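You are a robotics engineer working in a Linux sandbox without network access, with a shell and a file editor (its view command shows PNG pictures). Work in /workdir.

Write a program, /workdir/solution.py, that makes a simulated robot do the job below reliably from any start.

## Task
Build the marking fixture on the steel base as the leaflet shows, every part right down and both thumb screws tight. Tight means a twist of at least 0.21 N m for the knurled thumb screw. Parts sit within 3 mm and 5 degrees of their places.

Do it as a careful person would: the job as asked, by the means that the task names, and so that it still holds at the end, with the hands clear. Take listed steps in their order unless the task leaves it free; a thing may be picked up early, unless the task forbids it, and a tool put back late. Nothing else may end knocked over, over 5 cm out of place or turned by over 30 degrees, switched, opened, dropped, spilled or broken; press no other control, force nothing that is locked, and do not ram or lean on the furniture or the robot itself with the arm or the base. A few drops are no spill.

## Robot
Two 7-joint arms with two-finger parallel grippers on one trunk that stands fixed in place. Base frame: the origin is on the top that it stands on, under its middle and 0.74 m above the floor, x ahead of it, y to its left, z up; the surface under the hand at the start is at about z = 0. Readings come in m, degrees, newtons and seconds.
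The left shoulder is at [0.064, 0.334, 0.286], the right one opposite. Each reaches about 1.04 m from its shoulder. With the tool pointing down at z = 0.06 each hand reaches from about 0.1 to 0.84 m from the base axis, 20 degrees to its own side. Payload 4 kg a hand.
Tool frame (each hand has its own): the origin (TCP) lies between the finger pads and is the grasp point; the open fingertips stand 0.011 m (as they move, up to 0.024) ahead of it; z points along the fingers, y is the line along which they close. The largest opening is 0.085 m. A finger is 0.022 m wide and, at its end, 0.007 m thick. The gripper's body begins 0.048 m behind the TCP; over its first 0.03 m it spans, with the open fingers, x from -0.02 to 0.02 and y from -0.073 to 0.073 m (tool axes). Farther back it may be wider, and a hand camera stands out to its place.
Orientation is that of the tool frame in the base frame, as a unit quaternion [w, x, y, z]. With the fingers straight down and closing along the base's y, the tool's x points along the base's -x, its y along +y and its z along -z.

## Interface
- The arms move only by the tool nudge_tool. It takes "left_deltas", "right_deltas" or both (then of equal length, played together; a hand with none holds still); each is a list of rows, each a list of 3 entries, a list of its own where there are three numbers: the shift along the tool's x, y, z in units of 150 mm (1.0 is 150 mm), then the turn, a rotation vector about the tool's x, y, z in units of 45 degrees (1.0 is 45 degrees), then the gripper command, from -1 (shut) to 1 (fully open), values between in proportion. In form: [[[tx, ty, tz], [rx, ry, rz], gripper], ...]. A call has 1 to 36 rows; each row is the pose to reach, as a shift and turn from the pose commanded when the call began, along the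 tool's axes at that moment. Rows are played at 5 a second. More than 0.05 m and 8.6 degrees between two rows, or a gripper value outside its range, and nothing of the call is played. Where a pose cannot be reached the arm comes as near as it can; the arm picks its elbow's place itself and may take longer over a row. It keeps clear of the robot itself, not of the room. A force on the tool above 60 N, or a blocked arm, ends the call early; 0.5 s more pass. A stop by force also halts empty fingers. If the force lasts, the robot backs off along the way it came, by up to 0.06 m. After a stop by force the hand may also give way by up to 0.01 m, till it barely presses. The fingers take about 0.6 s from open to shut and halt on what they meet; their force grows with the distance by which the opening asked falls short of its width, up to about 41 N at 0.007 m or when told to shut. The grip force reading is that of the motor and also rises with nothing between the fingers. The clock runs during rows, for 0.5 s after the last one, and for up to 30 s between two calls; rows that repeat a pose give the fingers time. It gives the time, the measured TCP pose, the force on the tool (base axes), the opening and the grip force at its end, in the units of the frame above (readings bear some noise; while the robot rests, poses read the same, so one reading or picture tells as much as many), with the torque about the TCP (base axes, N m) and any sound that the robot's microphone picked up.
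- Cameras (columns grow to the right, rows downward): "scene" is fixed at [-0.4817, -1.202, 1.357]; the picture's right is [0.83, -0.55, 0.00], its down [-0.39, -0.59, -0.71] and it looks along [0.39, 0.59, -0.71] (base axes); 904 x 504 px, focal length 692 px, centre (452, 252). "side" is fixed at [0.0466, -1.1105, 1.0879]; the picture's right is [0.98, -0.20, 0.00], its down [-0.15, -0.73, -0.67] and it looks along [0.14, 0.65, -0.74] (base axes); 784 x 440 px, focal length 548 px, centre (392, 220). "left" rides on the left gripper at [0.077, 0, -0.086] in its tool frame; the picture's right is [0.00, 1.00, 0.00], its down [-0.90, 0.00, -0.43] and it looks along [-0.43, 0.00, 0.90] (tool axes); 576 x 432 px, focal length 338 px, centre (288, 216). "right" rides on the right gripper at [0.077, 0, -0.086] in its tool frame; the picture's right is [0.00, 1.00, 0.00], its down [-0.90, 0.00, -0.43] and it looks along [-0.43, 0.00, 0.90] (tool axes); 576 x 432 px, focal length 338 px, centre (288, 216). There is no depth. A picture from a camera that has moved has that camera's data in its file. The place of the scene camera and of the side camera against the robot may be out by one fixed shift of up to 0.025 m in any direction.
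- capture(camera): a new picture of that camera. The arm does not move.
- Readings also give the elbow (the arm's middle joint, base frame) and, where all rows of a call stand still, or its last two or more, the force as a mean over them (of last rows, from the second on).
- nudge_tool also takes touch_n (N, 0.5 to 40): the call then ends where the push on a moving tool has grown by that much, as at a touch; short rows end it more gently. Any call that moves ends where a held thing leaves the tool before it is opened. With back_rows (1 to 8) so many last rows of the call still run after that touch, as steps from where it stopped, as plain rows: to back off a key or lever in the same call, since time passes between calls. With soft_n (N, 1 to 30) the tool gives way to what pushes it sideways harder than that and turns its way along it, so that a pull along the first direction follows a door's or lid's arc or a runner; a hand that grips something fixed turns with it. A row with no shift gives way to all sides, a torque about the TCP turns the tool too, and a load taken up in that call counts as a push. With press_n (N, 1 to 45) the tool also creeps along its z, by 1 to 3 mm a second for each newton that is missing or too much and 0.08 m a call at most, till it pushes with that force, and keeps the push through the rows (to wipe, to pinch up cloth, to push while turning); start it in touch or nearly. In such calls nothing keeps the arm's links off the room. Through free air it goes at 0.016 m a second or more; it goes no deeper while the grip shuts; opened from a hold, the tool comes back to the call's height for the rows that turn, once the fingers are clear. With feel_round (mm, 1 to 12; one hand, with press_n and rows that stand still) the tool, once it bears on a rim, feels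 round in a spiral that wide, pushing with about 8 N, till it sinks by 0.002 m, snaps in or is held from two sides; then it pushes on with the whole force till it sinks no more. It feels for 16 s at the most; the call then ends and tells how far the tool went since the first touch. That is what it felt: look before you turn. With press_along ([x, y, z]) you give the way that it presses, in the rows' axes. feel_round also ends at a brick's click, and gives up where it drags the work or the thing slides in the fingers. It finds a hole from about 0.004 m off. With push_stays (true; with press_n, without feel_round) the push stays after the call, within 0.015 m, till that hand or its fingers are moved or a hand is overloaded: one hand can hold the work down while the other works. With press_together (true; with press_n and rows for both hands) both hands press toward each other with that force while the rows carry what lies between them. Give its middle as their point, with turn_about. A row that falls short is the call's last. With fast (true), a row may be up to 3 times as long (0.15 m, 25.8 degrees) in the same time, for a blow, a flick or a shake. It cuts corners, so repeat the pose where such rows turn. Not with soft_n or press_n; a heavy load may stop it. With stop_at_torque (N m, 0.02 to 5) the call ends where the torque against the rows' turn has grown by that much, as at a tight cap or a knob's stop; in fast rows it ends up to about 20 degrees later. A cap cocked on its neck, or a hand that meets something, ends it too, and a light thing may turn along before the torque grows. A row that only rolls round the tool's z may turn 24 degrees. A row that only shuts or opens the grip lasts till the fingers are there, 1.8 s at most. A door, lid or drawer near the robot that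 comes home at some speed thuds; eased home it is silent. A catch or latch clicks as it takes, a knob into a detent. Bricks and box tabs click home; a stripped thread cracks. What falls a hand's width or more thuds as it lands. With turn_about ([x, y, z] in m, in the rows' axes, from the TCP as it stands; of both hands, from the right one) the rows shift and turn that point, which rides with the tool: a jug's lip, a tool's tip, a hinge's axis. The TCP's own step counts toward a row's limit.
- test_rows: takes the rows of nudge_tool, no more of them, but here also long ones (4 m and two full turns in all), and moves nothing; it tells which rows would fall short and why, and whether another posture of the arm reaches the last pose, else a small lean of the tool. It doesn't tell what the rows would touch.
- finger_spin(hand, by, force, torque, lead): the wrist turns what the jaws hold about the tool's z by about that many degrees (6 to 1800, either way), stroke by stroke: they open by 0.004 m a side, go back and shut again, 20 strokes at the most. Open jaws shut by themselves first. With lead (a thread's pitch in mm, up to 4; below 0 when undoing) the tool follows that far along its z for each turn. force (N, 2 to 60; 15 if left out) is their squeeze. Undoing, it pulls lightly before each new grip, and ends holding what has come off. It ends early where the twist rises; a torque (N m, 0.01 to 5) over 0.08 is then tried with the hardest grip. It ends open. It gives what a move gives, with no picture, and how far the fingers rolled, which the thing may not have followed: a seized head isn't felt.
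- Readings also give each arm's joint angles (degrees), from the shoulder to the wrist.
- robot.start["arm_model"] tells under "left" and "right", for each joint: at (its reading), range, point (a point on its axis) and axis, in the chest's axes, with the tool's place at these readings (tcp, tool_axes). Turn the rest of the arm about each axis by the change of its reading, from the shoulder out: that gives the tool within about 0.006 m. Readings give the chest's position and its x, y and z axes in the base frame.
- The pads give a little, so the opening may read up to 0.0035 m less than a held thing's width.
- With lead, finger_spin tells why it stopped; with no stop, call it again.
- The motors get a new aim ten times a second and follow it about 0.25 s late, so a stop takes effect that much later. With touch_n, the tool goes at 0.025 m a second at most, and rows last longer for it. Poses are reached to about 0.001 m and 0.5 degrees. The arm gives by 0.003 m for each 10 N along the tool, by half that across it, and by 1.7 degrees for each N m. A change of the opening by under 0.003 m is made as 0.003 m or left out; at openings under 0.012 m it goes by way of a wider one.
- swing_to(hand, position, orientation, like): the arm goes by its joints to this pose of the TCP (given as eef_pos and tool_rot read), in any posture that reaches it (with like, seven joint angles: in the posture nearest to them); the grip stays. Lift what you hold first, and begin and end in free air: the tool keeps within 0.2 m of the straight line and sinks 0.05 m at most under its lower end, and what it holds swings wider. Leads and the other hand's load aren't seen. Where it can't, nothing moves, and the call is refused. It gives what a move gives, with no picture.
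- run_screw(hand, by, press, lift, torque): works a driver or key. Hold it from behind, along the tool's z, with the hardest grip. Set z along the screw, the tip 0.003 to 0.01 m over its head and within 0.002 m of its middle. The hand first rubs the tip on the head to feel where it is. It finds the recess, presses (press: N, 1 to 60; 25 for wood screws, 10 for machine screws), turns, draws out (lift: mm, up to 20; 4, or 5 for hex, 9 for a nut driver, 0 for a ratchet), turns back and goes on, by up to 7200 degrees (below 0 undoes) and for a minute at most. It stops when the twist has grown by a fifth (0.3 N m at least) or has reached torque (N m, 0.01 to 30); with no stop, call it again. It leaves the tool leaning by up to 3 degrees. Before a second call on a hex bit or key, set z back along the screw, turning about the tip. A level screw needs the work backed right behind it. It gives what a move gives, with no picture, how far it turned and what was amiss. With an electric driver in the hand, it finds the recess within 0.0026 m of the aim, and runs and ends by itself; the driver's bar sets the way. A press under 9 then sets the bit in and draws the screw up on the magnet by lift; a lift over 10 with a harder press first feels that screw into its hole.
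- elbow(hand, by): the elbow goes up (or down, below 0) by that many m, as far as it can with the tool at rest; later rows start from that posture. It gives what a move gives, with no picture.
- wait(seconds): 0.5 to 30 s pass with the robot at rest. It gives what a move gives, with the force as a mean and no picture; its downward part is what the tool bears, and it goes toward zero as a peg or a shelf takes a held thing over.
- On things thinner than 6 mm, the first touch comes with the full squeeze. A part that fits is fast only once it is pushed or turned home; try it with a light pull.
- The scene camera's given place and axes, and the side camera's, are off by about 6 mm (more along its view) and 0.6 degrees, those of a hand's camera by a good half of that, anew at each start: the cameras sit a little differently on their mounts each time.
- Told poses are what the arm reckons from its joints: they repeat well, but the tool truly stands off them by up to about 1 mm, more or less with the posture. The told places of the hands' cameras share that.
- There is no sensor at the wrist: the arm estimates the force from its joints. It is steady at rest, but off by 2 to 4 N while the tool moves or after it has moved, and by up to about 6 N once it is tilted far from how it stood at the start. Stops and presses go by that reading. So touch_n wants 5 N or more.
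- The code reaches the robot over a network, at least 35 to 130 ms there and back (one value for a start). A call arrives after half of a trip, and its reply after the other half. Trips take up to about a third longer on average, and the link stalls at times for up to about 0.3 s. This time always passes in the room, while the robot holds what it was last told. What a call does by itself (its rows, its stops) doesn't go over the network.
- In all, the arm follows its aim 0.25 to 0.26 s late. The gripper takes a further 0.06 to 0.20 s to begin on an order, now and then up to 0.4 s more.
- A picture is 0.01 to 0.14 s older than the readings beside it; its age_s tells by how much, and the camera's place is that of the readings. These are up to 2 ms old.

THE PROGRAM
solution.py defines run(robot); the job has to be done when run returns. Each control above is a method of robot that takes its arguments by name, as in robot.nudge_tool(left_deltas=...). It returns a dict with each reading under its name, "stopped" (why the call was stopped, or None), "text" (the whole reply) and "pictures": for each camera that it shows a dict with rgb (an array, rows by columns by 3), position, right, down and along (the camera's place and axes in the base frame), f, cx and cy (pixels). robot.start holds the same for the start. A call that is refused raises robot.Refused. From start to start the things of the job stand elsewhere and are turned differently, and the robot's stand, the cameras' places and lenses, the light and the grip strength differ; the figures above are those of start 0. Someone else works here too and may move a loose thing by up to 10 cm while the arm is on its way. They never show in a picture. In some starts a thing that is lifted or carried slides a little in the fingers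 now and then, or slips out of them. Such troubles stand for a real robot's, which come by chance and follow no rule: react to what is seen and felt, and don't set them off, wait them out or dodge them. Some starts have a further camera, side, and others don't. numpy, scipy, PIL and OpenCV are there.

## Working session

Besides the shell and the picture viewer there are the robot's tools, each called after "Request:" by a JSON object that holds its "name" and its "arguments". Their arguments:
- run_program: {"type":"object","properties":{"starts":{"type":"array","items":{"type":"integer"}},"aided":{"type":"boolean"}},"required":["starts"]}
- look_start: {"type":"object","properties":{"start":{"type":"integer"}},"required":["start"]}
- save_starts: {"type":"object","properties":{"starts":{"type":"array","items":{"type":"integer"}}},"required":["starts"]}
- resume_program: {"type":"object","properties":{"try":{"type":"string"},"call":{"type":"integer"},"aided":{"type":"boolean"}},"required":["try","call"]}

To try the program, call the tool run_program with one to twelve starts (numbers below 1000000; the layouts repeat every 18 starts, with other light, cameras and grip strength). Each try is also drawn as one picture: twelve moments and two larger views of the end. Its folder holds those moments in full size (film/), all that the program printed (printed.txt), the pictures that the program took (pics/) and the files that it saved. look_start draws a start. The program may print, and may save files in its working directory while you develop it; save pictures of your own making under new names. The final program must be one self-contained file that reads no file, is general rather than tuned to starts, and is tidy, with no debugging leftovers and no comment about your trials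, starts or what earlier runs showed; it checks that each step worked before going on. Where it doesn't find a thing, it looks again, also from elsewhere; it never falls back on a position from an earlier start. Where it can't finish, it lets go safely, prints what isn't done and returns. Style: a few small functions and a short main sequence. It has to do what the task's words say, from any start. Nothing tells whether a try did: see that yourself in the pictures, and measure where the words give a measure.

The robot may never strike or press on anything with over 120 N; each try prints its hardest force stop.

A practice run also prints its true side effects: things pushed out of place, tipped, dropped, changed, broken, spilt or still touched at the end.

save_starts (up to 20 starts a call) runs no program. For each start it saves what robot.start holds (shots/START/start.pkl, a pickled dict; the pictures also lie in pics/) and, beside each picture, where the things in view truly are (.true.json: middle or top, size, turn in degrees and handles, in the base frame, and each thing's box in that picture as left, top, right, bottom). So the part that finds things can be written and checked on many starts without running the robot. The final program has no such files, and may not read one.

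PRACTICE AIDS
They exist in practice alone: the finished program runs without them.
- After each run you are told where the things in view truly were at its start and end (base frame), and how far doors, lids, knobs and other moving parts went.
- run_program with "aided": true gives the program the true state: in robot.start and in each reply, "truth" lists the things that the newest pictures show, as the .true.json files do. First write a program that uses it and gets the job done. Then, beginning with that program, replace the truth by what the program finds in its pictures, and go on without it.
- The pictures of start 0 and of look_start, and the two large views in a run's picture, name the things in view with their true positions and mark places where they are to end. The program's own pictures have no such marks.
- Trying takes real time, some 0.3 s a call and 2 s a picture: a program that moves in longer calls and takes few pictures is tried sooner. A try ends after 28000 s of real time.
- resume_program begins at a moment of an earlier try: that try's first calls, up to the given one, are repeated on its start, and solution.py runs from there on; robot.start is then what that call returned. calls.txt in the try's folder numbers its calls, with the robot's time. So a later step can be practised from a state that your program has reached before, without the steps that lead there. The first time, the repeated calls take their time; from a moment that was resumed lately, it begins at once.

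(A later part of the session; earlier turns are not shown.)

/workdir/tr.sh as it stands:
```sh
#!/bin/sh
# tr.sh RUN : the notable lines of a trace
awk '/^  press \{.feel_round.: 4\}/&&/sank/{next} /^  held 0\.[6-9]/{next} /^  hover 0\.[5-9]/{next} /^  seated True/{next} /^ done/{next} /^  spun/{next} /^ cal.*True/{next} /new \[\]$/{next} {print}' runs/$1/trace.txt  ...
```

Request:
{"name": "run_program", "arguments": {"starts": [54,55,56,57,58,59,60,61,62,63,64,52], "aided": true}}

```text
start 54: the program ran to its end; ended at 2513 s after 778 calls; force stops 0; side effects: none; picture: runs/026_start54/film.png
truly, at the start (base frame, m): blue nest plate middle [0.277, 0.09, 0.017], turned 0.0 degrees; dowel pin middle [0.377, -0.485, 0.015], turned 65.0 degrees; grooved post middle [0.326, -0.48, 0.046], turned -97.0 degrees; dowel pin middle [0.411, -0.445, 0.015], turned 156.0 degrees; grooved post middle [0.319, -0.54, 0.046], turned 83.0 degrees; round spigot middle [0.525, 0.17, 0.011], turned 135.0 degrees; round spigot middle [0.025, 0.191, 0.011], turned 48.0 degrees; brass stop pin middle [0.396, 0.002, 0.019], turned -173.0 degrees; round spigot middle [0.226, 0.387, 0.011], turned 27.0 degrees; brass stop pin middle [0.057, 0.067, 0.019], turned 24.0 degrees; orange beam shield middle [0.272, -0.391, 0.049], turned -90.0 degrees; knurled thumb screw middle [0.445, -0.578, 0.014], turned -154.0 degrees; knurled thumb screw middle [0.223, -0.646, 0.014], turned 79.0 degrees; fixture leaflet middle [0.598, -0.145, 0.133], turned -90.0 degrees; shield rest middle [0.272, -0.391, 0.01], turned -90.0 degrees; screw block middle [0.243, -0.501, 0.008], turned -97.0 degrees
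truly, at the end (base frame, m): blue nest plate middle [0.163, -0.155, 0.023], turned -90.0 degrees; dowel pin middle [0.15, -0.047, 0.018], turned -121.0 degrees; grooved post middle [0.237, -0.275, 0.046], turned 90.0 degrees; dowel pin middle [0.15, -0.263, 0.018], turned -107.0 degrees; grooved post middle [0.237, -0.035, 0.046], turned -90.0 degrees; round spigot middle [0.163, -0.085, 0.029], turned 44.0 degrees; brass stop pin middle [0.183, -0.114, 0.037], turned 176.0 degrees; round spigot middle [0.164, -0.155, 0.029], turned 163.0 degrees; brass stop pin middle [0.184, -0.184, 0.037], turned 168.0 degrees; round spigot middle [0.164, -0.225, 0.029], turned 62.0 degrees; brass stop pin middle [0.183, -0.254, 0.037], turned -37.0 degrees; orange beam shield middle [0.237, -0.155, 0.073], turned 0.0 degrees; knurled thumb screw middle [0.164, -0.29, 0.032], turned 98.0 degrees; knurled thumb screw middle [0.164, -0.02, 0.032], turned 73.0 degrees
END [t2513 v157 cpu258] [] ['aside spigot', 'aside spigot', 'aside pin']

start 55: the program ran to its end; ended at 1918 s after 623 calls; force stops 0; side effects: none; picture: runs/026_start55/film.png
truly, at the start (base frame, m): blue nest plate middle [0.387, 0.286, 0.017], turned -7.0 degrees; dowel pin middle [0.371, 0.003, 0.015], turned -62.0 degrees; grooved post middle [0.457, -0.28, 0.046], turned -90.0 degrees; dowel pin middle [0.212, -0.336, 0.015], turned 106.0 degrees; grooved post middle [0.457, -0.34, 0.046], turned 90.0 degrees; round spigot middle [0.647, 0.35, 0.011], turned -97.0 degrees; brass stop pin middle [0.424, 0.116, 0.019], turned 39.0 degrees; round spigot middle [0.345, 0.566, 0.011], turned -120.0 degrees; brass stop pin middle [0.461, 0.08, 0.019], turned 128.0 degrees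; round spigot middle [0.192, 0.41, 0.011], turned -142.0 degrees; brass stop pin middle [0.43, 0.359, 0.019], turned -79.0 degrees; orange beam shield middle [0.291, -0.186, 0.049], turned -88.0 degrees; knurled thumb screw middle [0.534, -0.357, 0.014], turned -155.0 degrees; knurled thumb screw middle [0.281, -0.44, 0.014], turned 145.0 degrees; plate rest middle [0.387, 0.286, 0.006], turned -97.0 degrees; fixture leaflet middle [0.624, -0.02, 0.133], turned -83.0 degrees
truly, at the end (base frame, m): blue nest plate middle [0.265, 0.045, 0.023], turned -90.0 degrees; grooved post middle [0.337, -0.075, 0.046], turned 90.0 degrees; dowel pin middle [0.25, -0.063, 0.018], turned 120.0 degrees; grooved post middle [0.337, 0.165, 0.046], turned -90.0 degrees; round spigot middle [0.265, 0.115, 0.029], turned 121.0 degrees; brass stop pin middle [0.284, 0.016, 0.037], turned 161.0 degrees; round spigot middle [0.265, -0.025, 0.029], turned 18.0 degrees; brass stop pin middle [0.284, 0.086, 0.037], turned -82.0 degrees; round spigot middle [0.265, 0.045, 0.029], turned -113.0 degrees; brass stop pin middle [0.284, -0.054, 0.037], turned 111.0 degrees; orange beam shield middle [0.337, 0.045, 0.073], turned 180.0 degrees; knurled thumb screw middle [0.264, -0.09, 0.032], turned 116.0 degrees; knurled thumb screw middle [0.264, 0.18, 0.032], turned 67.0 degrees
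END [t1918 v130 cpu162] [] ['aside screw']

start 56: the program ran to its end; ended at 2882 s after 956 calls; force stops 0; side effects: none; picture: runs/026_start56/film.png
truly, at the start (base frame, m): blue nest plate middle [0.356, 0.194, 0.017], turned 1.0 degrees; dowel pin middle [0.157, -0.427, 0.015], turned -147.0 degrees; grooved post middle [0.447, -0.38, 0.046], turned -88.0 degrees; dowel pin middle [0.564, -0.376, 0.015], turned 50.0 degrees; grooved post middle [0.45, -0.44, 0.046], turned 92.0 degrees; round spigot middle [0.433, 0.485, 0.011], turned -94.0 degrees; brass stop pin middle [0.565, 0.336, 0.019], turned -91.0 degrees; round spigot middle [0.105, 0.179, 0.011], turned 86.0 degrees; brass stop pin middle [0.491, 0.133, 0.019], turned -96.0 degrees; round spigot middle [0.193, 0.44, 0.011], turned 61.0 degrees; orange beam shield middle [0.359, -0.288, 0.049], turned -79.0 degrees; knurled thumb screw middle [0.244, -0.42, 0.014], turned 66.0 degrees; knurled thumb screw middle [0.263, -0.538, 0.014], turned 107.0 degrees; fixture leaflet middle [0.62, -0.118, 0.133], turned -83.0 degrees; plate rest middle [0.356, 0.194, 0.006], turned -89.0 degrees; shield rest middle [0.359, -0.288, 0.01], turned -79.0 degrees
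truly, at the end (base frame, m): blue nest plate middle [0.264, -0.056, 0.023], turned -90.0 degrees; dowel pin middle [0.25, 0.053, 0.018], turned -87.0 degrees; grooved post middle [0.337, -0.175, 0.046], turned 90.0 degrees; dowel pin middle [0.25, -0.163, 0.018], turned -79.0 degrees; grooved post middle [0.337, 0.065, 0.046], turned -90.0 degrees; round spigot middle [0.264, -0.126, 0.029], turned 82.0 degrees; brass stop pin middle [0.285, -0.155, 0.037], turned -100.0 degrees; round spigot middle [0.265, 0.014, 0.029], turned -152.0 degrees; brass stop pin middle [0.284, -0.015, 0.037], turned -73.0 degrees; round spigot middle [0.264, -0.055, 0.029], turned 140.0 degrees; brass stop pin middle [0.284, -0.084, 0.037], turned 0.0 degrees; orange beam shield middle [0.337, -0.054, 0.073], turned -180.0 degrees; knurled thumb screw middle [0.264, -0.19, 0.032], turned -149.0 degrees; knurled thumb screw middle [0.264, 0.08, 0.032], turned -144.0 degrees
truly, parts that move: brown mailer left lid wing turns from 90 (shut) to 0 (open) degrees: 0 at the start, 0 to 0 on the way, 0 at the end
END [t2882 v201 cpu263] [] ['aside screw', 'aside pin', 'aside pin', 'aside pin']

start 57: the program ran to its end; ended at 2224 s after 726 calls; force stops 0; side effects: none; picture: runs/026_start57/film.png
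truly, at the start (base frame, m): blue nest plate middle [0.379, 0.252, 0.017], turned 1.0 degrees; dowel pin middle [0.423, -0.116, 0.015], turned 51.0 degrees; grooved post middle [0.393, -0.375, 0.046], turned -95.0 degrees; dowel pin middle [0.417, -0.197, 0.015], turned -95.0 degrees; grooved post middle [0.388, -0.435, 0.046], turned 85.0 degrees; round spigot middle [0.183, 0.477, 0.011], turned -123.0 degrees; brass stop pin middle [0.41, 0.082, 0.019], turned -139.0 degrees; round spigot middle [0.573, 0.361, 0.011], turned 173.0 degrees; brass stop pin middle [0.12, 0.16, 0.019], turned -77.0 degrees; round spigot middle [0.309, 0.513, 0.011], turned -95.0 degrees; brass stop pin middle [0.092, 0.41, 0.019], turned 145.0 degrees; orange beam shield middle [0.283, -0.234, 0.049], turned -108.0 degrees; knurled thumb screw middle [0.313, -0.368, 0.024], turned -95.0 degrees; knurled thumb screw middle [0.475, -0.356, 0.014], turned 68.0 degrees; fixture leaflet middle [0.622, -0.081, 0.133], turned -93.0 degrees; plate rest middle [0.379, 0.252, 0.006], turned -89.0 degrees
truly, at the end (base frame, m): blue nest plate middle [0.264, -0.005, 0.023], turned -90.0 degrees; dowel pin middle [0.25, -0.113, 0.018], turned 11.0 degrees; grooved post middle [0.337, -0.125, 0.046], turned 90.0 degrees; dowel pin middle [0.25, 0.103, 0.018], turned 124.0 degrees; grooved post middle [0.337, 0.115, 0.046], turned -90.0 degrees; round spigot middle [0.264, -0.004, 0.029], turned -49.0 degrees; brass stop pin middle [0.283, 0.037, 0.037], turned 102.0 degrees; round spigot middle [0.263, 0.066, 0.029], turned 93.0 degrees; brass stop pin middle [0.284, -0.033, 0.037], turned 179.0 degrees; round spigot middle [0.264, -0.075, 0.029], turned -112.0 degrees; brass stop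 pin middle [0.283, -0.103, 0.037], turned -81.0 degrees; orange beam shield middle [0.337, -0.006, 0.073], turned 0.0 degrees; knurled thumb screw middle [0.264, 0.13, 0.032], turned -65.0 degrees; knurled thumb screw middle [0.264, -0.14, 0.032], turned -43.0 degrees
END [t2224 v154 cpu219] [] ['aside screw']

start 58: the program ran to its end; ended at 2705 s after 913 calls; force stops 0; side effects: none; picture: runs/026_start58/film.png
truly, at the start (base frame, m): blue nest plate middle [0.376, 0.185, 0.017], turned 1.0 degrees; dowel pin middle [0.554, -0.177, 0.015], turned 77.0 degrees; grooved post middle [0.462, -0.376, 0.046], turned -96.0 degrees; dowel pin middle [0.214, -0.415, 0.015], turned 57.0 degrees; grooved post middle [0.456, -0.436, 0.046], turned 84.0 degrees; round spigot middle [0.551, 0.375, 0.011], turned -74.0 degrees; brass stop pin middle [0.29, 0.46, 0.019], turned 88.0 degrees; round spigot middle [0.617, 0.237, 0.011], turned 90.0 degrees; brass stop pin middle [0.444, -0.145, 0.019], turned 46.0 degrees; round spigot middle [0.551, -0.054, 0.011], turned 32.0 degrees; brass stop pin middle [0.307, 0.406, 0.019], turned 168.0 degrees; orange beam shield middle [0.416, -0.274, 0.049], turned -84.0 degrees; knurled thumb screw middle [0.382, -0.368, 0.024], turned -96.0 degrees; knurled thumb screw middle [0.402, -0.522, 0.014], turned 3.0 degrees; shield rest middle [0.416, -0.274, 0.01], turned -84.0 degrees; screw block middle [0.379, -0.398, 0.008], turned -96.0 degrees
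truly, at the end (base frame, m): blue nest plate middle [0.264, -0.055, 0.023], turned -90.0 degrees; dowel pin middle [0.25, -0.163, 0.018], turned 124.0 degrees; grooved post middle [0.337, -0.175, 0.046], turned 90.0 degrees; dowel pin middle [0.25, 0.053, 0.018], turned -80.0 degrees; grooved post middle [0.337, 0.065, 0.046], turned -90.0 degrees; round spigot middle [0.263, -0.124, 0.029], turned 116.0 degrees; brass stop pin middle [0.284, -0.154, 0.037], turned 33.0 degrees; round spigot middle [0.264, -0.054, 0.029], turned 130.0 degrees; brass stop pin middle [0.284, -0.014, 0.037], turned 45.0 degrees; round spigot middle [0.264, 0.015, 0.029], turned -98.0 degrees; brass stop pin middle [0.283, -0.083, 0.037], turned -102.0 degrees; orange beam shield middle [0.337, -0.056, 0.073], turned 0.0 degrees; knurled thumb screw middle [0.264, -0.19, 0.032], turned -5.0 degrees; knurled thumb screw middle [0.264, 0.08, 0.032], turned -17.0 degrees
END [t2705 v194 cpu262] [] ['aside dowel', 'drag', 'aside spigot', 'aside spigot']

start 59: the program ran to its end; ended at 2387 s after 794 calls; force stops 0; side effects: none; picture: runs/026_start59/film.png
truly, at the start (base frame, m): blue nest plate middle [0.382, 0.222, 0.017], turned -1.0 degrees; dowel pin middle [0.536, -0.257, 0.015], turned 16.0 degrees; grooved post middle [0.457, -0.33, 0.046], turned -90.0 degrees; dowel pin middle [0.151, -0.286, 0.015], turned -106.0 degrees; grooved post middle [0.457, -0.39, 0.046], turned 90.0 degrees; round spigot middle [0.12, 0.225, 0.011], turned 28.0 degrees; brass stop pin middle [0.445, 0.127, 0.019], turned 104.0 degrees; round spigot middle [0.577, 0.298, 0.011], turned -90.0 degrees; brass stop pin middle [0.338, 0.287, 0.019], turned -79.0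 degrees; round spigot middle [0.173, 0.359, 0.011], turned 139.0 degrees; brass stop pin middle [0.481, 0.13, 0.019], turned 69.0 degrees; orange beam shield middle [0.362, -0.216, 0.049], turned -72.0 degrees; knurled thumb screw middle [0.598, -0.343, 0.014], turned 64.0 degrees; knurled thumb screw middle [0.337, -0.503, 0.014], turned 91.0 degrees; shield rest middle [0.362, -0.216, 0.01], turned -72.0 degrees; fixture leaflet middle [0.654, -0.019, 0.133], turned -91.0 degrees
truly, at the end (base frame, m): blue nest plate middle [0.264, -0.006, 0.023], turned -90.0 degrees; dowel pin middle [0.25, -0.113, 0.018], turned -124.0 degrees; grooved post middle [0.337, 0.115, 0.046], turned -90.0 degrees; dowel pin middle [0.25, 0.103, 0.018], turned -101.0 degrees; grooved post middle [0.337, -0.125, 0.046], turned 90.0 degrees; round spigot middle [0.264, 0.065, 0.029], turned 119.0 degrees; brass stop pin middle [0.284, 0.036, 0.037], turned 18.0 degrees; round spigot middle [0.264, -0.005, 0.029], turned 38.0 degrees; brass stop pin middle [0.285, -0.104, 0.037], turned -51.0 degrees; round spigot middle [0.265, -0.076, 0.029], turned -163.0 degrees; brass stop pin middle [0.285, -0.034, 0.037], turned -93.0 degrees; orange beam shield middle [0.337, -0.005, 0.073], turned 180.0 degrees; knurled thumb screw middle [0.264, -0.14, 0.032], turned 74.0 degrees; knurled thumb screw middle [0.264, 0.13, 0.032], turned 24.0 degrees
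truly, parts that move: brown mailer left inner wall turns from 90 (shut) to 0 (open) degrees: 0 at the start, 0 to 0 on the way, 0 at the end
END [t2387 v173 cpu197] [] ['aside spigot']

start 60: the program ran to its end; ended at 2058 s after 647 calls; force stops 0; side effects: none; picture: runs/026_start60/film.png
truly, at the start (base frame, m): blue nest plate middle [0.291, 0.2, 0.017], turned -4.0 degrees; grooved post middle [0.457, -0.38, 0.046], turned -90.0 degrees; dowel pin middle [0.242, -0.356, 0.015], turned -89.0 degrees; grooved post middle [0.457, -0.44, 0.046], turned 90.0 degrees; round spigot middle [0.175, 0.373, 0.011], turned 52.0 degrees; brass stop pin middle [0.534, 0.079, 0.019], turned -143.0 degrees; round spigot middle [0.517, 0.38, 0.017], turned -115.0 degrees; brass stop pin middle [0.447, 0.453, 0.019], turned 107.0 degrees; round spigot middle [0.261, 0.368, 0.011], turned -60.0 degrees; brass stop pin middle [0.449, -0.041, 0.019], turned -151.0 degrees; orange beam shield middle [0.382, -0.279, 0.049], turned -91.0 degrees; knurled thumb screw middle [0.401, -0.349, 0.018], turned 89.0 degrees; knurled thumb screw middle [0.555, -0.477, 0.014], turned 85.0 degrees; plate rest middle [0.291, 0.2, 0.006], turned -94.0 degrees; fixture leaflet middle [0.636, -0.164, 0.133], turned -87.0 degrees; spigot block middle [0.437, 0.355, 0.008], turned -90.0 degrees
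truly, at the end (base frame, m): blue nest plate middle [0.263, -0.055, 0.023], turned -90.0 degrees; dowel pin middle [0.25, -0.163, 0.018], turned 62.0 degrees; grooved post middle [0.337, -0.175, 0.046], turned 90.0 degrees; dowel pin middle [0.25, 0.053, 0.018], turned 12.0 degrees; grooved post middle [0.337, 0.065, 0.046], turned -90.0 degrees; round spigot middle [0.263, -0.055, 0.029], turned -10.0 degrees; brass stop pin middle [0.283, -0.084, 0.037], turned -179.0 degrees; round spigot middle [0.264, -0.125, 0.029], turned -146.0 degrees; brass stop pin middle [0.283, -0.154, 0.037], turned 99.0 degrees; round spigot middle [0.263, 0.015, 0.029], turned -24.0 degrees; brass stop pin middle [0.283, -0.014, 0.037], turned -47.0 degrees; orange beam shield middle [0.337, -0.056, 0.073], turned 180.0 degrees; knurled thumb screw middle [0.264, -0.19, 0.032], turned 102.0 degrees; knurled thumb screw middle [0.264, 0.08, 0.032], turned 54.0 degrees
END [t2058 v136 cpu214] [] ['aside screw']

start 61: the program ran to its end; ended at 2007 s after 643 calls; force stops 0; side effects: none; picture: runs/026_start61/film.png
truly, at the start (base frame, m): blue nest plate middle [0.405, 0.07, 0.017], turned -2.0 degrees; dowel pin middle [0.454, -0.402, 0.015], turned -147.0 degrees; grooved post middle [0.385, -0.464, 0.046], turned -85.0 degrees; dowel pin middle [0.396, -0.61, 0.015], turned -48.0 degrees; grooved post middle [0.39, -0.524, 0.046], turned 95.0 degrees; round spigot middle [0.092, 0.216, 0.011], turned 136.0 degrees; brass stop pin middle [0.106, 0.01, 0.019], turned 178.0 degrees; round spigot middle [0.462, -0.102, 0.011], turned -134.0 degrees; brass stop pin middle [0.431, 0.136, 0.019], turned -65.0 degrees; round spigot middle [0.322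, 0.35, 0.011], turned -20.0 degrees; brass stop pin middle [0.403, -0.047, 0.019], turned -115.0 degrees; orange beam shield middle [0.303, -0.384, 0.049], turned -96.0 degrees; knurled thumb screw middle [0.473, -0.538, 0.014], turned 50.0 degrees; knurled thumb screw middle [0.568, -0.521, 0.014], turned 20.0 degrees; fixture leaflet middle [0.642, -0.228, 0.133], turned -96.0 degrees; screw block middle [0.307, -0.501, 0.008], turned -85.0 degrees
truly, at the end (base frame, m): blue nest plate middle [0.264, -0.155, 0.023], turned -90.0 degrees; dowel pin middle [0.25, -0.263, 0.018], turned -126.0 degrees; grooved post middle [0.337, -0.275, 0.046], turned 90.0 degrees; dowel pin middle [0.25, -0.047, 0.018], turned 93.0 degrees; grooved post middle [0.337, -0.035, 0.046], turned -90.0 degrees; round spigot middle [0.264, -0.155, 0.029], turned -43.0 degrees; brass stop pin middle [0.284, -0.184, 0.037], turned -69.0 degrees; round spigot middle [0.264, -0.085, 0.029], turned 55.0 degrees; brass stop pin middle [0.284, -0.254, 0.037], turned 107.0 degrees; round spigot middle [0.264, -0.225, 0.029], turned 100.0 degrees; brass stop pin middle [0.284, -0.114, 0.037], turned 95.0 degrees; orange beam shield middle [0.336, -0.154, 0.073], turned 0.0 degrees; knurled thumb screw middle [0.264, -0.02, 0.032], turned 126.0 degrees; knurled thumb screw middle [0.264, -0.29, 0.032], turned 139.0 degrees
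END [t2007 v133 cpu152] [] []

start 62: the program ran to its end; ended at 1952 s after 631 calls; force stops 0; side effects: none; picture: runs/026_start62/film.png
truly, at the start (base frame, m): blue nest plate middle [0.406, 0.279, 0.017], turned -3.0 degrees; dowel pin middle [0.497, -0.38, 0.015], turned 180.0 degrees; grooved post middle [0.441, -0.276, 0.046], turned -89.0 degrees; dowel pin middle [0.435, -0.425, 0.015], turned -118.0 degrees; grooved post middle [0.442, -0.336, 0.046], turned 91.0 degrees; round spigot middle [0.323, 0.555, 0.011], turned -17.0 degrees; brass stop pin middle [0.224, 0.528, 0.019], turned -3.0 degrees; round spigot middle [0.164, 0.395, 0.011], turned -156.0 degrees; brass stop pin middle [0.287, 0.35, 0.019], turned 168.0 degrees; round spigot middle [0.575, 0.402, 0.011], turned 85.0 degrees; brass stop pin middle [0.516, 0.075, 0.019], turned 106.0 degrees; orange beam shield middle [0.369, -0.181, 0.049], turned -74.0 degrees; knurled thumb screw middle [0.213, -0.304, 0.014], turned -177.0 degrees; knurled thumb screw middle [0.378, -0.432, 0.014], turned 157.0 degrees; shield rest middle [0.369, -0.181, 0.01], turned -74.0 degrees; spigot block middle [0.377, 0.427, 0.008], turned -90.0 degrees
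truly, at the end (base frame, m): blue nest plate middle [0.263, 0.044, 0.023], turned -90.0 degrees; dowel pin middle [0.25, -0.063, 0.018], turned 55.0 degrees; grooved post middle [0.337, -0.075, 0.046], turned 90.0 degrees; dowel pin middle [0.25, 0.153, 0.018], turned -154.0 degrees; grooved post middle [0.337, 0.165, 0.046], turned -90.0 degrees; round spigot middle [0.263, -0.025, 0.029], turned -4.0 degrees; brass stop pin middle [0.283, -0.054, 0.037], turned -138.0 degrees; round spigot middle [0.264, 0.114, 0.029], turned 119.0 degrees; brass stop pin middle [0.284, 0.015, 0.037], turned 139.0 degrees; round spigot middle [0.263, 0.045, 0.029], turned 129.0 degrees; brass stop pin middle [0.283, 0.085, 0.037], turned -11.0 degrees; orange beam shield middle [0.337, 0.046, 0.073], turned 180.0 degrees; knurled thumb screw middle [0.264, -0.09, 0.032], turned -16.0 degrees; knurled thumb screw middle [0.264, 0.18, 0.032], turned 67.0 degrees
END [t1952 v133 cpu156] [] ['aside spigot']

start 63: the program ran to its end; ended at 1967 s after 651 calls; force stops 0; side effects: none; picture: runs/026_start63/film.png
truly, at the start (base frame, m): blue nest plate middle [0.43, 0.192, 0.017], turned 7.0 degrees; dowel pin middle [0.574, -0.35, 0.015], turned 94.0 degrees; grooved post middle [0.434, -0.417, 0.046], turned -100.0 degrees; dowel pin middle [0.467, -0.066, 0.015], turned 164.0 degrees; grooved post middle [0.424, -0.476, 0.046], turned 80.0 degrees; round spigot middle [0.176, 0.276, 0.011], turned -65.0 degrees; brass stop pin middle [0.38, 0.463, 0.019], turned -57.0 degrees; round spigot middle [0.268, 0.437, 0.011], turned -178.0 degrees; brass stop pin middle [0.52, 0.291, 0.019], turned -151.0 degrees; round spigot middle [0.521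, 0.453, 0.011], turned -65.0 degrees; brass stop pin middle [0.649, 0.314, 0.019], turned -14.0 degrees; orange beam shield middle [0.293, -0.281, 0.049], turned -90.0 degrees; knurled thumb screw middle [0.356, -0.403, 0.024], turned -100.0 degrees; knurled thumb screw middle [0.319, -0.491, 0.018], turned -78.0 degrees; fixture leaflet middle [0.643, -0.103, 0.133], turned -93.0 degrees; spigot block middle [0.377, 0.327, 0.008], turned -90.0 degrees
truly, at the end (base frame, m): blue nest plate middle [0.263, -0.055, 0.023], turned -90.0 degrees; dowel pin middle [0.25, 0.053, 0.018], turned 79.0 degrees; grooved post middle [0.337, 0.065, 0.046], turned -90.0 degrees; dowel pin middle [0.25, -0.163, 0.018], turned 147.0 degrees; grooved post middle [0.337, -0.175, 0.046], turned 90.0 degrees; round spigot middle [0.264, 0.015, 0.029], turned -78.0 degrees; brass stop pin middle [0.284, -0.154, 0.037], turned -37.0 degrees; round spigot middle [0.264, -0.055, 0.029], turned -3.0 degrees; brass stop pin middle [0.283, -0.014, 0.037], turned 89.0 degrees; round spigot middle [0.263, -0.125, 0.029], turned 99.0 degrees; brass stop pin middle [0.283, -0.084, 0.037], turned 19.0 degrees; orange beam shield middle [0.337, -0.054, 0.073], turned 0.0 degrees; knurled thumb screw middle [0.264, -0.19, 0.032], turned 61.0 degrees; knurled thumb screw middle [0.264, 0.08, 0.032], turned 3.0 degrees
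END [t1967 v136 cpu130] [] []

start 64: the program ran to its end; ended at 2026 s after 657 calls; force stops 0; side effects: none; picture: runs/026_start64/film.png
truly, at the start (base frame, m): blue nest plate middle [0.36, 0.195, 0.017], turned 0.0 degrees; dowel pin middle [0.273, -0.348, 0.015], turned -20.0 degrees; grooved post middle [0.377, -0.415, 0.046], turned -75.0 degrees; dowel pin middle [0.183, -0.191, 0.015], turned 7.0 degrees; grooved post middle [0.392, -0.473, 0.046], turned 105.0 degrees; round spigot middle [0.366, 0.399, 0.013], turned 163.0 degrees; brass stop pin middle [0.376, 0.11, 0.019], turned 155.0 degrees; round spigot middle [0.091, 0.227, 0.011], turned 127.0 degrees; brass stop pin middle [0.462, -0.07, 0.019], turned -73.0 degrees; round spigot middle [0.519, 0.085, 0.011], turned -19.0 degrees; brass stop pin middle [0.488, -0.035, 0.019], turned -69.0 degrees; orange beam shield middle [0.382, -0.267, 0.049], turned -79.0 degrees; knurled thumb screw middle [0.557, -0.358, 0.014], turned -101.0 degrees; knurled thumb screw middle [0.487, -0.431, 0.014], turned 132.0 degrees; shield rest middle [0.382, -0.267, 0.01], turned -79.0 degrees; fixture leaflet middle [0.683, -0.073, 0.133], turned -86.0 degrees
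truly, at the end (base frame, m): blue nest plate middle [0.264, -0.055, 0.023], turned -90.0 degrees; dowel pin middle [0.25, -0.163, 0.018], turned 79.0 degrees; grooved post middle [0.337, -0.175, 0.046], turned 90.0 degrees; dowel pin middle [0.25, 0.053, 0.018], turned 169.0 degrees; grooved post middle [0.337, 0.065, 0.046], turned -90.0 degrees; round spigot middle [0.264, -0.124, 0.029], turned -56.0 degrees; brass stop pin middle [0.284, -0.013, 0.037], turned -175.0 degrees; round spigot middle [0.264, -0.054, 0.029], turned 86.0 degrees; brass stop pin middle [0.284, -0.083, 0.037], turned 154.0 degrees; round spigot middle [0.264, 0.015, 0.029], turned -135.0 degrees; brass stop pin middle [0.284, -0.154, 0.037], turned 130.0 degrees; orange beam shield middle [0.337, -0.055, 0.073], turned -180.0 degrees; knurled thumb screw middle [0.264, -0.19, 0.032], turned 98.0 degrees; knurled thumb screw middle [0.264, 0.08, 0.032], turned 77.0 degrees
END [t2026 v139 cpu174] [] []

start 52: the program ran to its end; ended at 2162 s after 688 calls; force stops 0; side effects: none; picture: runs/026_start52/film.png
truly, at the start (base frame, m): blue nest plate middle [0.273, 0.255, 0.017], turned -3.0 degrees; dowel pin middle [0.059, -0.243, 0.015], turned 167.0 degrees; grooved post middle [0.41, -0.333, 0.046], turned -93.0 degrees; dowel pin middle [0.397, -0.447, 0.015], turned -18.0 degrees; grooved post middle [0.407, -0.393, 0.046], turned 87.0 degrees; round spigot middle [0.182, 0.474, 0.011], turned -137.0 degrees; brass stop pin middle [0.247, 0.504, 0.019], turned 7.0 degrees; round spigot middle [0.465, 0.524, 0.011], turned 39.0 degrees; brass stop pin middle [0.39, 0.189, 0.019], turned -148.0 degrees; round spigot middle [0.398, 0.052, 0.011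], turned -172.0 degrees; brass stop pin middle [0.42, 0.463, 0.019], turned 144.0 degrees; orange beam shield middle [0.267, -0.226, 0.049], turned -91.0 degrees; knurled thumb screw middle [0.511, -0.4, 0.014], turned -180.0 degrees; knurled thumb screw middle [0.479, -0.482, 0.014], turned -30.0 degrees; fixture leaflet middle [0.595, 0.038, 0.133], turned -88.0 degrees; shield rest middle [0.267, -0.226, 0.01], turned -91.0 degrees
truly, at the end (base frame, m): blue nest plate middle [0.214, -0.005, 0.023], turned -90.0 degrees; dowel pin middle [0.2, -0.113, 0.018], turned -169.0 degrees; grooved post middle [0.287, -0.125, 0.046], turned 90.0 degrees; dowel pin middle [0.2, 0.103, 0.018], turned 160.0 degrees; grooved post middle [0.287, 0.115, 0.046], turned -90.0 degrees; round spigot middle [0.214, -0.005, 0.029], turned 158.0 degrees; brass stop pin middle [0.234, -0.104, 0.037], turned -69.0 degrees; round spigot middle [0.214, -0.075, 0.029], turned 142.0 degrees; brass stop pin middle [0.234, 0.036, 0.037], turned 61.0 degrees; round spigot middle [0.213, 0.064, 0.029], turned 37.0 degrees; brass stop pin middle [0.234, -0.035, 0.037], turned 169.0 degrees; orange beam shield middle [0.287, -0.004, 0.073], turned 0.0 degrees; knurled thumb screw middle [0.214, 0.13, 0.032], turned 67.0 degrees; knurled thumb screw middle [0.214, -0.14, 0.032], turned 157.0 degrees
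END [t2162 v142 cpu168] [] ['aside screw', 'aside screw']
```

```bash
cd /workdir; for s in 54 55 56 57 58 59 60 61 62 63 64 52; do echo "== $s: $(grep -c LOST runs/026_start$s/trace.txt) lost; $(grep -c 'NOT SEATED' runs/026_start$s/trace.txt) notseated; $(grep -c 'STOP' runs/026_start$s/trace.txt) stops; $(grep -c REFUSED runs/026_start$s/trace.txt) refused; $(grep -c 'CANNOT' runs/026_start$s/trace.txt) cannot; $(grep -c ' lead' runs/026_start$s/trace.txt) leads"; grep -E '^[a-z].*: ' runs/026_start$s/trace.txt | cut -c1-150; done
```

```text
== 54: 2 lost; 0 notseated; 6 stops; 1 refused; 0 cannot; 2 leads
spigot: the spigot is not in the hand
spigot: stopped (right hand): the held thing left the tool; the commanded pose is now the measured one
== 55: 0 lost; 0 notseated; 2 stops; 2 refused; 0 cannot; 0 leads
== 56: 7 lost; 0 notseated; 10 stops; 1 refused; 0 cannot; 8 leads
nest plate: the nest plate is not in the hand
thumb screw: the thumb screw is not where it was
thumb screw: stopped (right hand): the held thing left the tool; the commanded pose is now the measured one
spigot: stopped (right hand): the held thing left the tool; the commanded pose is now the measured one
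brass pin: stopped (right hand): the held thing left the tool; the commanded pose is now the measured one
brass pin: the brass pin is not in the hand
brass pin: stopped (left hand): the held thing left the tool; the commanded pose is now the measured one
grooved post: the grooved post does not go in
beam shield: the beam shield is not in the hand
== 57: 2 lost; 1 notseated; 5 stops; 1 refused; 0 cannot; 4 leads
nest plate: stopped (left hand): the held thing left the tool; the commanded pose is now the measured one
thumb screw: stopped (right hand): the held thing left the tool; the commanded pose is now the measured one
== 58: 5 lost; 2 notseated; 8 stops; 4 refused; 0 cannot; 5 leads
dowel: stopped (left hand): the held thing left the tool; the commanded pose is now the measured one
dowel: the dowel is not in the hand
thumb screw: the thumb screw is not in the hand
thumb screw: stopped (right hand): the held thing left the tool; the commanded pose is now the measured one
spigot: the spigot is not in the hand
spigot: the spigot is not where it was
== 59: 2 lost; 1 notseated; 5 stops; 1 refused; 0 cannot; 3 leads
thumb screw: the thumb screw is not in the hand
spigot: stopped (right hand): the held thing left the tool; the commanded pose is now the measured one
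grooved post: stopped (right hand): the held thing left the tool; the commanded pose is now the measured one
== 60: 0 lost; 0 notseated; 2 stops; 0 refused; 0 cannot; 2 leads
== 61: 0 lost; 0 notseated; 2 stops; 1 refused; 0 cannot; 0 leads
spigot: the spigot is not in the hand
== 62: 0 lost; 0 notseated; 2 stops; 1 refused; 0 cannot; 1 leads
== 63: 1 lost; 0 notseated; 3 stops; 0 refused; 0 cannot; 1 leads
grooved post: the grooved post does not go in
grooved post: stopped (right hand): the held thing left the tool; the commanded pose is now the measured one
== 64: 0 lost; 1 notseated; 2 stops; 0 refused; 0 cannot; 0 leads
== 52: 1 lost; 0 notseated; 4 stops; 0 refused; 0 cannot; 1 leads
thumb screw: the thumb screw is not in the hand
```

```bash
cd /workdir && ./tr.sh 026_start58 200 | grep -v '^  seated\|^  press\|^  held' | head -90
```

```text
 update [t156 v22] 12 new [leaflet [699 -40 137] t0 h-0 r0.83, shield [ 417 -273   48] t0 h96 r0.78, plate [376 187  18] t0 h91 r0.94, block [377 330   9] t0 h90 r0.92, block [ 379 -396    9] t0 h84 r
STEP dowel (-42, 108) [t156 v22]
 update [t216 v25] 3 new [pin [ 449 -145   20] t10 h-0 r0.67, dowel [ 213 -414   15] t180 h-180 r0.95] doubt [pin [ 443 -144   19] t0 h-161 r0.32]
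 part dowel [ 213 -414   15] t180 h-180 r0.95 err [-0.5  1.2  0. ] true t0 y57.0
 move [t216 v25] direct C1.44 left g0.86 c0.52/0.06 lean10/10
   STOP travel stopped (left hand): the held thing left the tool; the commanded pose is now the measured one
   SOUND [heard: thud]
   POSTURE [ 58.  47.  -6.  61.   1.  81. -20.] [ 49.  18. -20. 119.  22.  47.  67.]
dowel: stopped (left hand): the held thing left the tool; the commanded pose is now the measured one
  LOST at [ 0.309 -0.167  0.126] from [ 0.215 -0.413  0.   ] 0.0
 lead dowel [ 311 -168   15] t0 h0 r0.00
 update [t297 v29] 3 new [pin [ 443 -146   19] t0 h-0 r0.86, dowel [ 310 -169   33] t0 h0 r0.93] doubt [pin [ 449 -145   20] t10 h-0 r0.52]
 update [t323 v32] 3 new [dowel [ 310 -168   33] t180 h180 r0.79, dowel [ 553 -178   15] t180 h-60 r0.59] doubt [dowel [ 553 -177   15] t0 h84 r0.51]
 part dowel [ 310 -168   33] t180 h180 r0.79 err [-0.7  0.7 -0.4] true t0 y-54.0
 move [t323 v32] direct C0.84 right g0.77 c0.00/0.06 lean0/0
STEP dowel (-42, -108) [t390 v36]
 update [t415 v39] 3 new [dowel [ 553 -176   15] t180 h-180 r0.92]
 part dowel [ 553 -176   15] t180 h-180 r0.92 err [-1.2  0.7  0. ] true t0 y77.0
 move [t415 v39] direct C1.12 left g0.77 c0.18/0.16 lean0/0
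   STOP set_in stopped in row 5 (left hand): the held thing left the tool; the commanded pose is now the measured one
dowel: the dowel is not in the hand
  LOST at [ 0.25  -0.161  0.033] from [ 0.554 -0.176 -0.   ] 0.0
  NOT SEATED
 lead dowel [ 250 -161   15] t0 h0 r0.00
 update [t529 v49] 3 new [dowel [ 251 -178   24] t90 h-18 r0.79]
 update [t561 v52] 3 new [dowel [ 252 -178   24] t90 h-175 r0.85]
 part dowel [ 252 -178   24] t90 h-175 r0.85 err [-0.4 -0.1 -0.3] true t90 y-175.0
 move [t561 v52] ASIDE C2.54 right g1.53 c0.25/0.76 lean30/60
 update [t638 v56] 3 new [dowel [465  49  15] t0 h39 r0.89]
 part dowel [465  49  15] t0 h39 r0.89 err [215.2  -3.9  -3. ] true t0 y-115.0
 move [t638 v56] direct C0.94 left g0.77 c0.00/0.17 lean0/0
STEP nest plate (-28, 0) [t706 v60]
 update [t725 v63] 3 new [plate [376 187  17] t0 h91 r1.01]
 part plate [376 187  17] t0 h91 r1.01 err [0.1 1.6 0.4] true t0 y1.0
 move [t725 v63] direct C1.34 left g1.25 c0.01/0.08 lean0/0
STEP thumb screw (-28, 135) [t790 v67]
 update [t821 v70] 3 new [screw [ 402 -522   14] t90 h-87 r0.88]
 part screw [ 402 -522   14] t90 h-87 r0.88 err [-0.5  0.3 -0.4] true t90 y3.0
 move [t821 v70] direct C2.16 right g0.73 c0.11/1.32 lean15/75
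   STOP rise stopped in row 6 (right hand): the held thing left the tool; the commanded pose is now the measured one
thumb screw: the thumb screw is not in the hand
  LOST at [ 0.422 -0.521  0.129] from [ 0.422 -0.521  0.014] 0.0
 lead screw [ 380 -523   20] t0 h0 r0.00
 update [t875 v74] 3 new [screw [ 433 -527   10] t71 h-178 r0.83]
 update [t900 v77] 3 new [screw [ 433 -526   10] t70 h-179 r0.84]
 part screw [ 433 -526   10] t70 h-179 r0.84 err [0.  0.6 0.3] true t70 y-58.0
 move [t900 v77] direct C1.44 right g0.73 c0.21/0.50 lean25/45
   REFUSED True [ -93.   40.  -73.  126. -124.  -27.  -10.] [  7.  19. -16. 108. -72.  39. 104.]
   REFUSED False [-40.  28. -40. 118. -99.   9.  46.] [  7.  19. -16. 108. -72.  39. 104.]
   STOP run the twist at the wrist rose to the torque asked for
STEP thumb screw (-28, -135) [t1154 v84]
   REFUSED True [  19.    8.   -5.  130.  -23.   46. -139.] [  0. -30.   0.  55.   0.  95.   0.]
   REFUSED True [  0. -30.   0.  55.   0.  95.  -0.] [ -1.  13.  16. 125. -10.  41. -67.]
 update [t1187 v87] 3 new [screw [ 381 -368   24] t0 h-86 r0.89]
 part screw [ 381 -368   24] t0 h-86 r0.89 err [-0.8  0.2  0.4] true t0 y-96.0
 move [t1187 v87] direct C0.91 right g0.74 c0.04/0.14 lean5/5
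   STOP travel stopped (right hand): the held thing left the tool; the commanded pose is now the measured one
   SOUND [heard: thud]
   POSTURE [-20.  16. -55. 127.  14.  48. 123.] [-15.  17. -58. 128.  18.  49. 154.]
thumb screw: stopped (right hand): the held thing left the tool; the commanded pose is now the measured one
  LOST at [ 0.282 -0.204  0.117] from [ 0.381 -0.368  0.004] 0.0
  NOT SEATED
 lead screw [ 283 -204   20] t0 h0 r0.00
 update [t1275 v97] 3 new [screw [ 280 -204   36] t65 h107 r0.62]
 update [t1307 v100] 3 new [screw [ 278 -204   36] t180 h177 r0.57]
 part screw [ 278 -204   36] t180 h177 r0.57 err [-1.8 -0.1 -0.5] true t65 y-162.0
  DRAG left [ 0.278 -0.204  0.081] [-0.02  -0.035  0.   ]
 update [t1359 v103] 3 new [screw [ 280 -203   37] t68 h95 r0.63]
 update [t1389 v106] 3 new [screw [ 280 -203   37] t68 h103 r0.63]
 part screw [ 280 -203   37] t68 h103 r0.63 err [-0.3  1.  -0.5] true t67 y-163.0
 move [t1389 v106] direct C1.32 right g0.73 c0.35/0.24 lean38/30
   STOP run the twist at the wrist rose to the torque asked for
STEP spigot (-28, 70) [t1638 v113]
 update [t1659 v116] 3 new [spigot [551 -52  11] t0 h-81 r0.88]
 part spigot [551 -52  11] t0 h-81 r0.88 err [-0.1  1.8 -0.1] true t0 y32.0
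 move [t1659 v116] direct C1.12 right g1.10 c0.00/0.02 lean0/0
STEP spigot (-28, 0) [t1721 v120]
 update [t1747 v123] 3 new [spigot [617 238  11] t0 h-85 r0.77]
 part spigot [617 238  11] t0 h-85 r0.77 err [-0.3  1.  -0. ] true t0 y90.0
 move [t1747 v123] direct C1.16 left g1.10 c0.00/0.06 lean0/0
   STOP rise stopped in row 6 (left hand): the held thing left the tool; the commanded pose is now the measured one
spigot: the spigot is not in the hand
  LOST at [0.618 0.239 0.096] from [0.618 0.239 0.   ] 0.0
 lead spigot [618 239  11] t0 h0 r0.00
 update [t1805 v127] 3 new [spigot [680 232  11] t180 h177 r0.77]
 update [t1842 v130] 3 new [spigot [680 232  11] t180 h-177 r0.78]
 part spigot [680 232  11] t180 h-177 r0.78 err [ 0.6  1.9 -0. ] true t180 y48.0
 move [t1842 v130] ASIDE C2.33 left g1.01 c1.08/0.25 lean60/30
  hover 0.07 [-0.2 -0.3  0. ]
   STOP rise stopped in row 1 (left hand): the arm was blocked (upper arm on something outside); the commanded pose is now the measured one
```

```bash
cd /workdir && ./tr.sh 026_start58 200 | grep -v '^  seated\|^  press\|^  held' | sed -n 88,115p; echo ======; ./tr.sh 026_start56 200 | grep -n -A14 'STEP nest plate'; ./tr.sh 026_start56 200 | sed -n '/STEP grooved post (45, 120)/,$p'
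```

```text
 move [t1842 v130] ASIDE C2.33 left g1.01 c1.08/0.25 lean60/30
  hover 0.07 [-0.2 -0.3  0. ]
   STOP rise stopped in row 1 (left hand): the arm was blocked (upper arm on something outside); the commanded pose is now the measured one
spigot: the spigot is not where it was
 update [t1905 v134] 3 new [spigot [750 252  11] t180 h-176 r0.73]
 update [t1936 v137] 3 new [spigot [751 251  11] t180 h-65 r0.85]
 part spigot [751 251  11] t180 h-65 r0.85 err [ 0.5  2.2 -0. ] true t180 y48.0
 move [t1936 v137] ASIDE C2.16 left g1.01 c0.92/0.24 lean60/30
 update [t2007 v141] 3 new [spigot [481  29  24] t90 h1 r0.79]
 part spigot [481  29  24] t90 h1 r0.79 err [-0.1  1.5 -0. ] true t90 y0.0
 move [t2007 v141] direct C2.26 right g1.15 c0.35/0.76 lean33/60
STEP spigot (-28, -70) [t2076 v145]
 update [t2107 v148] 3 new [spigot [552 377  11] t0 h-115 r0.63]
 part spigot [552 377  11] t0 h-115 r0.63 err [ 0.6  1.6 -0.1] true t0 y-74.0
 move [t2107 v148] direct C1.23 left g1.10 c0.00/0.13 lean0/0
STEP brass pin (-8, 41) [t2165 v152]
 update [t2197 v155] 3 new [pin [ 443 -145   19] t0 h-0 r0.90]
 part pin [ 443 -145   19] t0 h-0 r0.90 err [-0.9 -0.1  0. ] true t0 y46.0
 move [t2197 v155] direct C0.71 right g0.60 c0.03/0.08 lean5/5
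STEP brass pin (-8, -29) [t2268 v159]
 update [t2296 v162] 3 new [pin [308 407  19] t0 h0 r0.78]
 part pin [308 407  19] t0 h0 r0.78 err [ 0.9  1.2 -0. ] true t0 y168.0
 move [t2296 v162] direct C0.81 left g0.60 c0.06/0.15 lean5/5
STEP brass pin (-8, -99) [t2355 v166]
 update [t2377 v169] 3 new [pin [291 461  19] t0 h0 r0.87]
 part pin [291 461  19] t0 h0 r0.87 err [ 0.6  1.3 -0. ] true t0 y88.0
 move [t2377 v169] direct C0.96 left g0.57 c0.11/0.28 lean15/15
STEP grooved post (45, 120) [t2442 v173]
======
17:STEP nest plate (-28, 0) [t405 v36]
18- update [t432 v39] 3 new [plate [355 193  18] t0 h91 r1.00, spigot [110 179  17] t0 h0 r0.72] doubt [spigot [190 440  12] t13 h-57 r0.53]
19- part plate [355 193  18] t0 h91 r1.00 err [-1.1 -1.3  0.8] true t0 y1.0
20- move [t432 v39] direct C1.34 left g1.25 c0.03/0.07 lean0/0
21-   STOP rise stopped in row 5 (left hand): the held thing left the tool; the commanded pose is now the measured one
22-nest plate: the nest plate is not in the hand
23-  LOST at [0.355 0.193 0.082] from [0.356 0.193 0.013] 0.006
24- lead plate [355 193   5] t0 h0 r0.00
25- update [t484 v43] 3 new [plate [355 192  17] t0 h91 r1.00, spigot [120 175  24] t0 h1 r0.74]
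26- update [t509 v46] 3 new [plate [355 193  18] t0 h91 r1.01, spigot [430 482  15] t0 h-4 r0.76, spigot [124 181  28] t0 h2 r0.60]
27- part plate [355 193  18] t0 h91 r1.01 err [-0.9 -0.4  1.2] true t0 y1.0
28- move [t509 v46] direct C1.31 left g1.25 c0.00/0.06 lean0/0
29-  press {feel_round: 4} [ 0.3 -2.8 -3. ] [0.5 2.3 3.7] 
30-  seated 2 0.93 0 [-0.2 -1.2  1.3]
31-STEP thumb screw (-28, 135) [t576 v50]
STEP grooved post (45, 120) [t2408 v163]
 update [t2432 v166] 3 new [post [ 450 -439   47] t0 h92 r0.91]
 part post [ 450 -439   47] t0 h92 r0.91 err [0.4 0.9 0.6] true t0 y92.0
 move [t2432 v166] direct C0.33 right g0.24 c0.02/0.07 lean0/0
  press {feel_round: 4} [ 1.7 -1.  18.7] [-1.3  5.6  6.4] 
  press {} [ 1.7 -1.1 18.7] [-1.4  5.3  8.2] 
  held 0.38 [1.1 0.3 0. ] [ 0.1 -0.  -0. ]
  press {feel_round: 6} [ 0.6  3.3 16.9] [-0.4 -3.8  6.1] 
  press {} [ 0.7  3.3 16.8] [-0.4 -4.4  8.2] 
  held 0.36 [-2.6 -0.2 -1. ] [-0.   3.1  0. ]
  press {feel_round: 8} [ 2.   2.9 15.3] [-3.   1.2  6.9] 
  press {} [ 1.9  2.8 15.3] [-4.   0.1  9.4] 
grooved post: the grooved post does not go in
   STOP set_down stopped in row 3 (right hand): the force on the tool changed by as much as was asked; the commanded pose now lies on the rows lin
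 update [t2555 v173] 3 new [post [ 419 -511   15] t79 h165 r0.60]
 update [t2590 v176] 3 new [post [ 422 -497   18] t101 h165 r0.81]
 part post [ 422 -497   18] t101 h165 r0.81 err [1.  0.2 0.1] true t100 y164.0
 move [t2590 v176] direct C1.47 right g0.34 c0.62/0.50 lean56/45
  press {feel_round: 4} [ 3.9 -1.1  0.2] [-3.  -0.1  3. ] ank and bears again, or is held from two sides
  seated 2 0.84 0.62 [ 1.5 -0.7 -0.1]
STEP grooved post (45, -120) [t2650 v180]
 update [t2666 v183] 3 new [post [ 448 -379   47] t0 h-87 r0.92]
 part post [ 448 -379   47] t0 h-87 r0.92 err [1.  0.4 0.9] true t0 y-88.0
 move [t2666 v183] direct C0.27 right g0.24 c0.01/0.02 lean0/0
  press {feel_round: 4} [-0.8  0.5 -1.5] [ 5.6 -3.1  8.2] 
  seated 2 0.86 0.77 [-0.8 -0.8  0.4]
STEP beam shield (45, 0) [t2736 v187]
 update [t2751 v190] 3 new [shield [ 359 -287   49] t0 h101 r0.98]
 part shield [ 359 -287   49] t0 h101 r0.98 err [-0.2  1.  -0.4] true t0 y-79.0
 move [t2751 v190] direct C0.36 right g0.28 c0.05/0.04 lean0/0
   STOP rise stopped in row 5 (right hand): the held thing left the tool; the commanded pose is now the measured one
beam shield: the beam shield is not in the hand
  LOST at [ 0.36  -0.287  0.089] from [ 0.359 -0.287  0.006] 0.0
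 lead shield [ 359 -287   42] t0 h0 r0.00
 update [t2793 v194] 3 new [shield [ 358 -289   56] t6 h102 r0.89]
 update [t2810 v197] 3 new [shield [ 358 -289   56] t6 h102 r0.95]
 part shield [ 358 -289   56] t6 h102 r0.95 err [ 0.9  0.8 -0.3] true t6 y-79.0
 move [t2810 v197] direct C0.40 right g0.28 c0.10/0.02 lean6/0
  press {feel_round: 4} [ 1.2  0.7 -0.5] [-5.6 -9.1 10.3] 
  seated 2 0.81 0 [0.2 0.  1.5]
The fixture is built.
END [t2882 v201]
```

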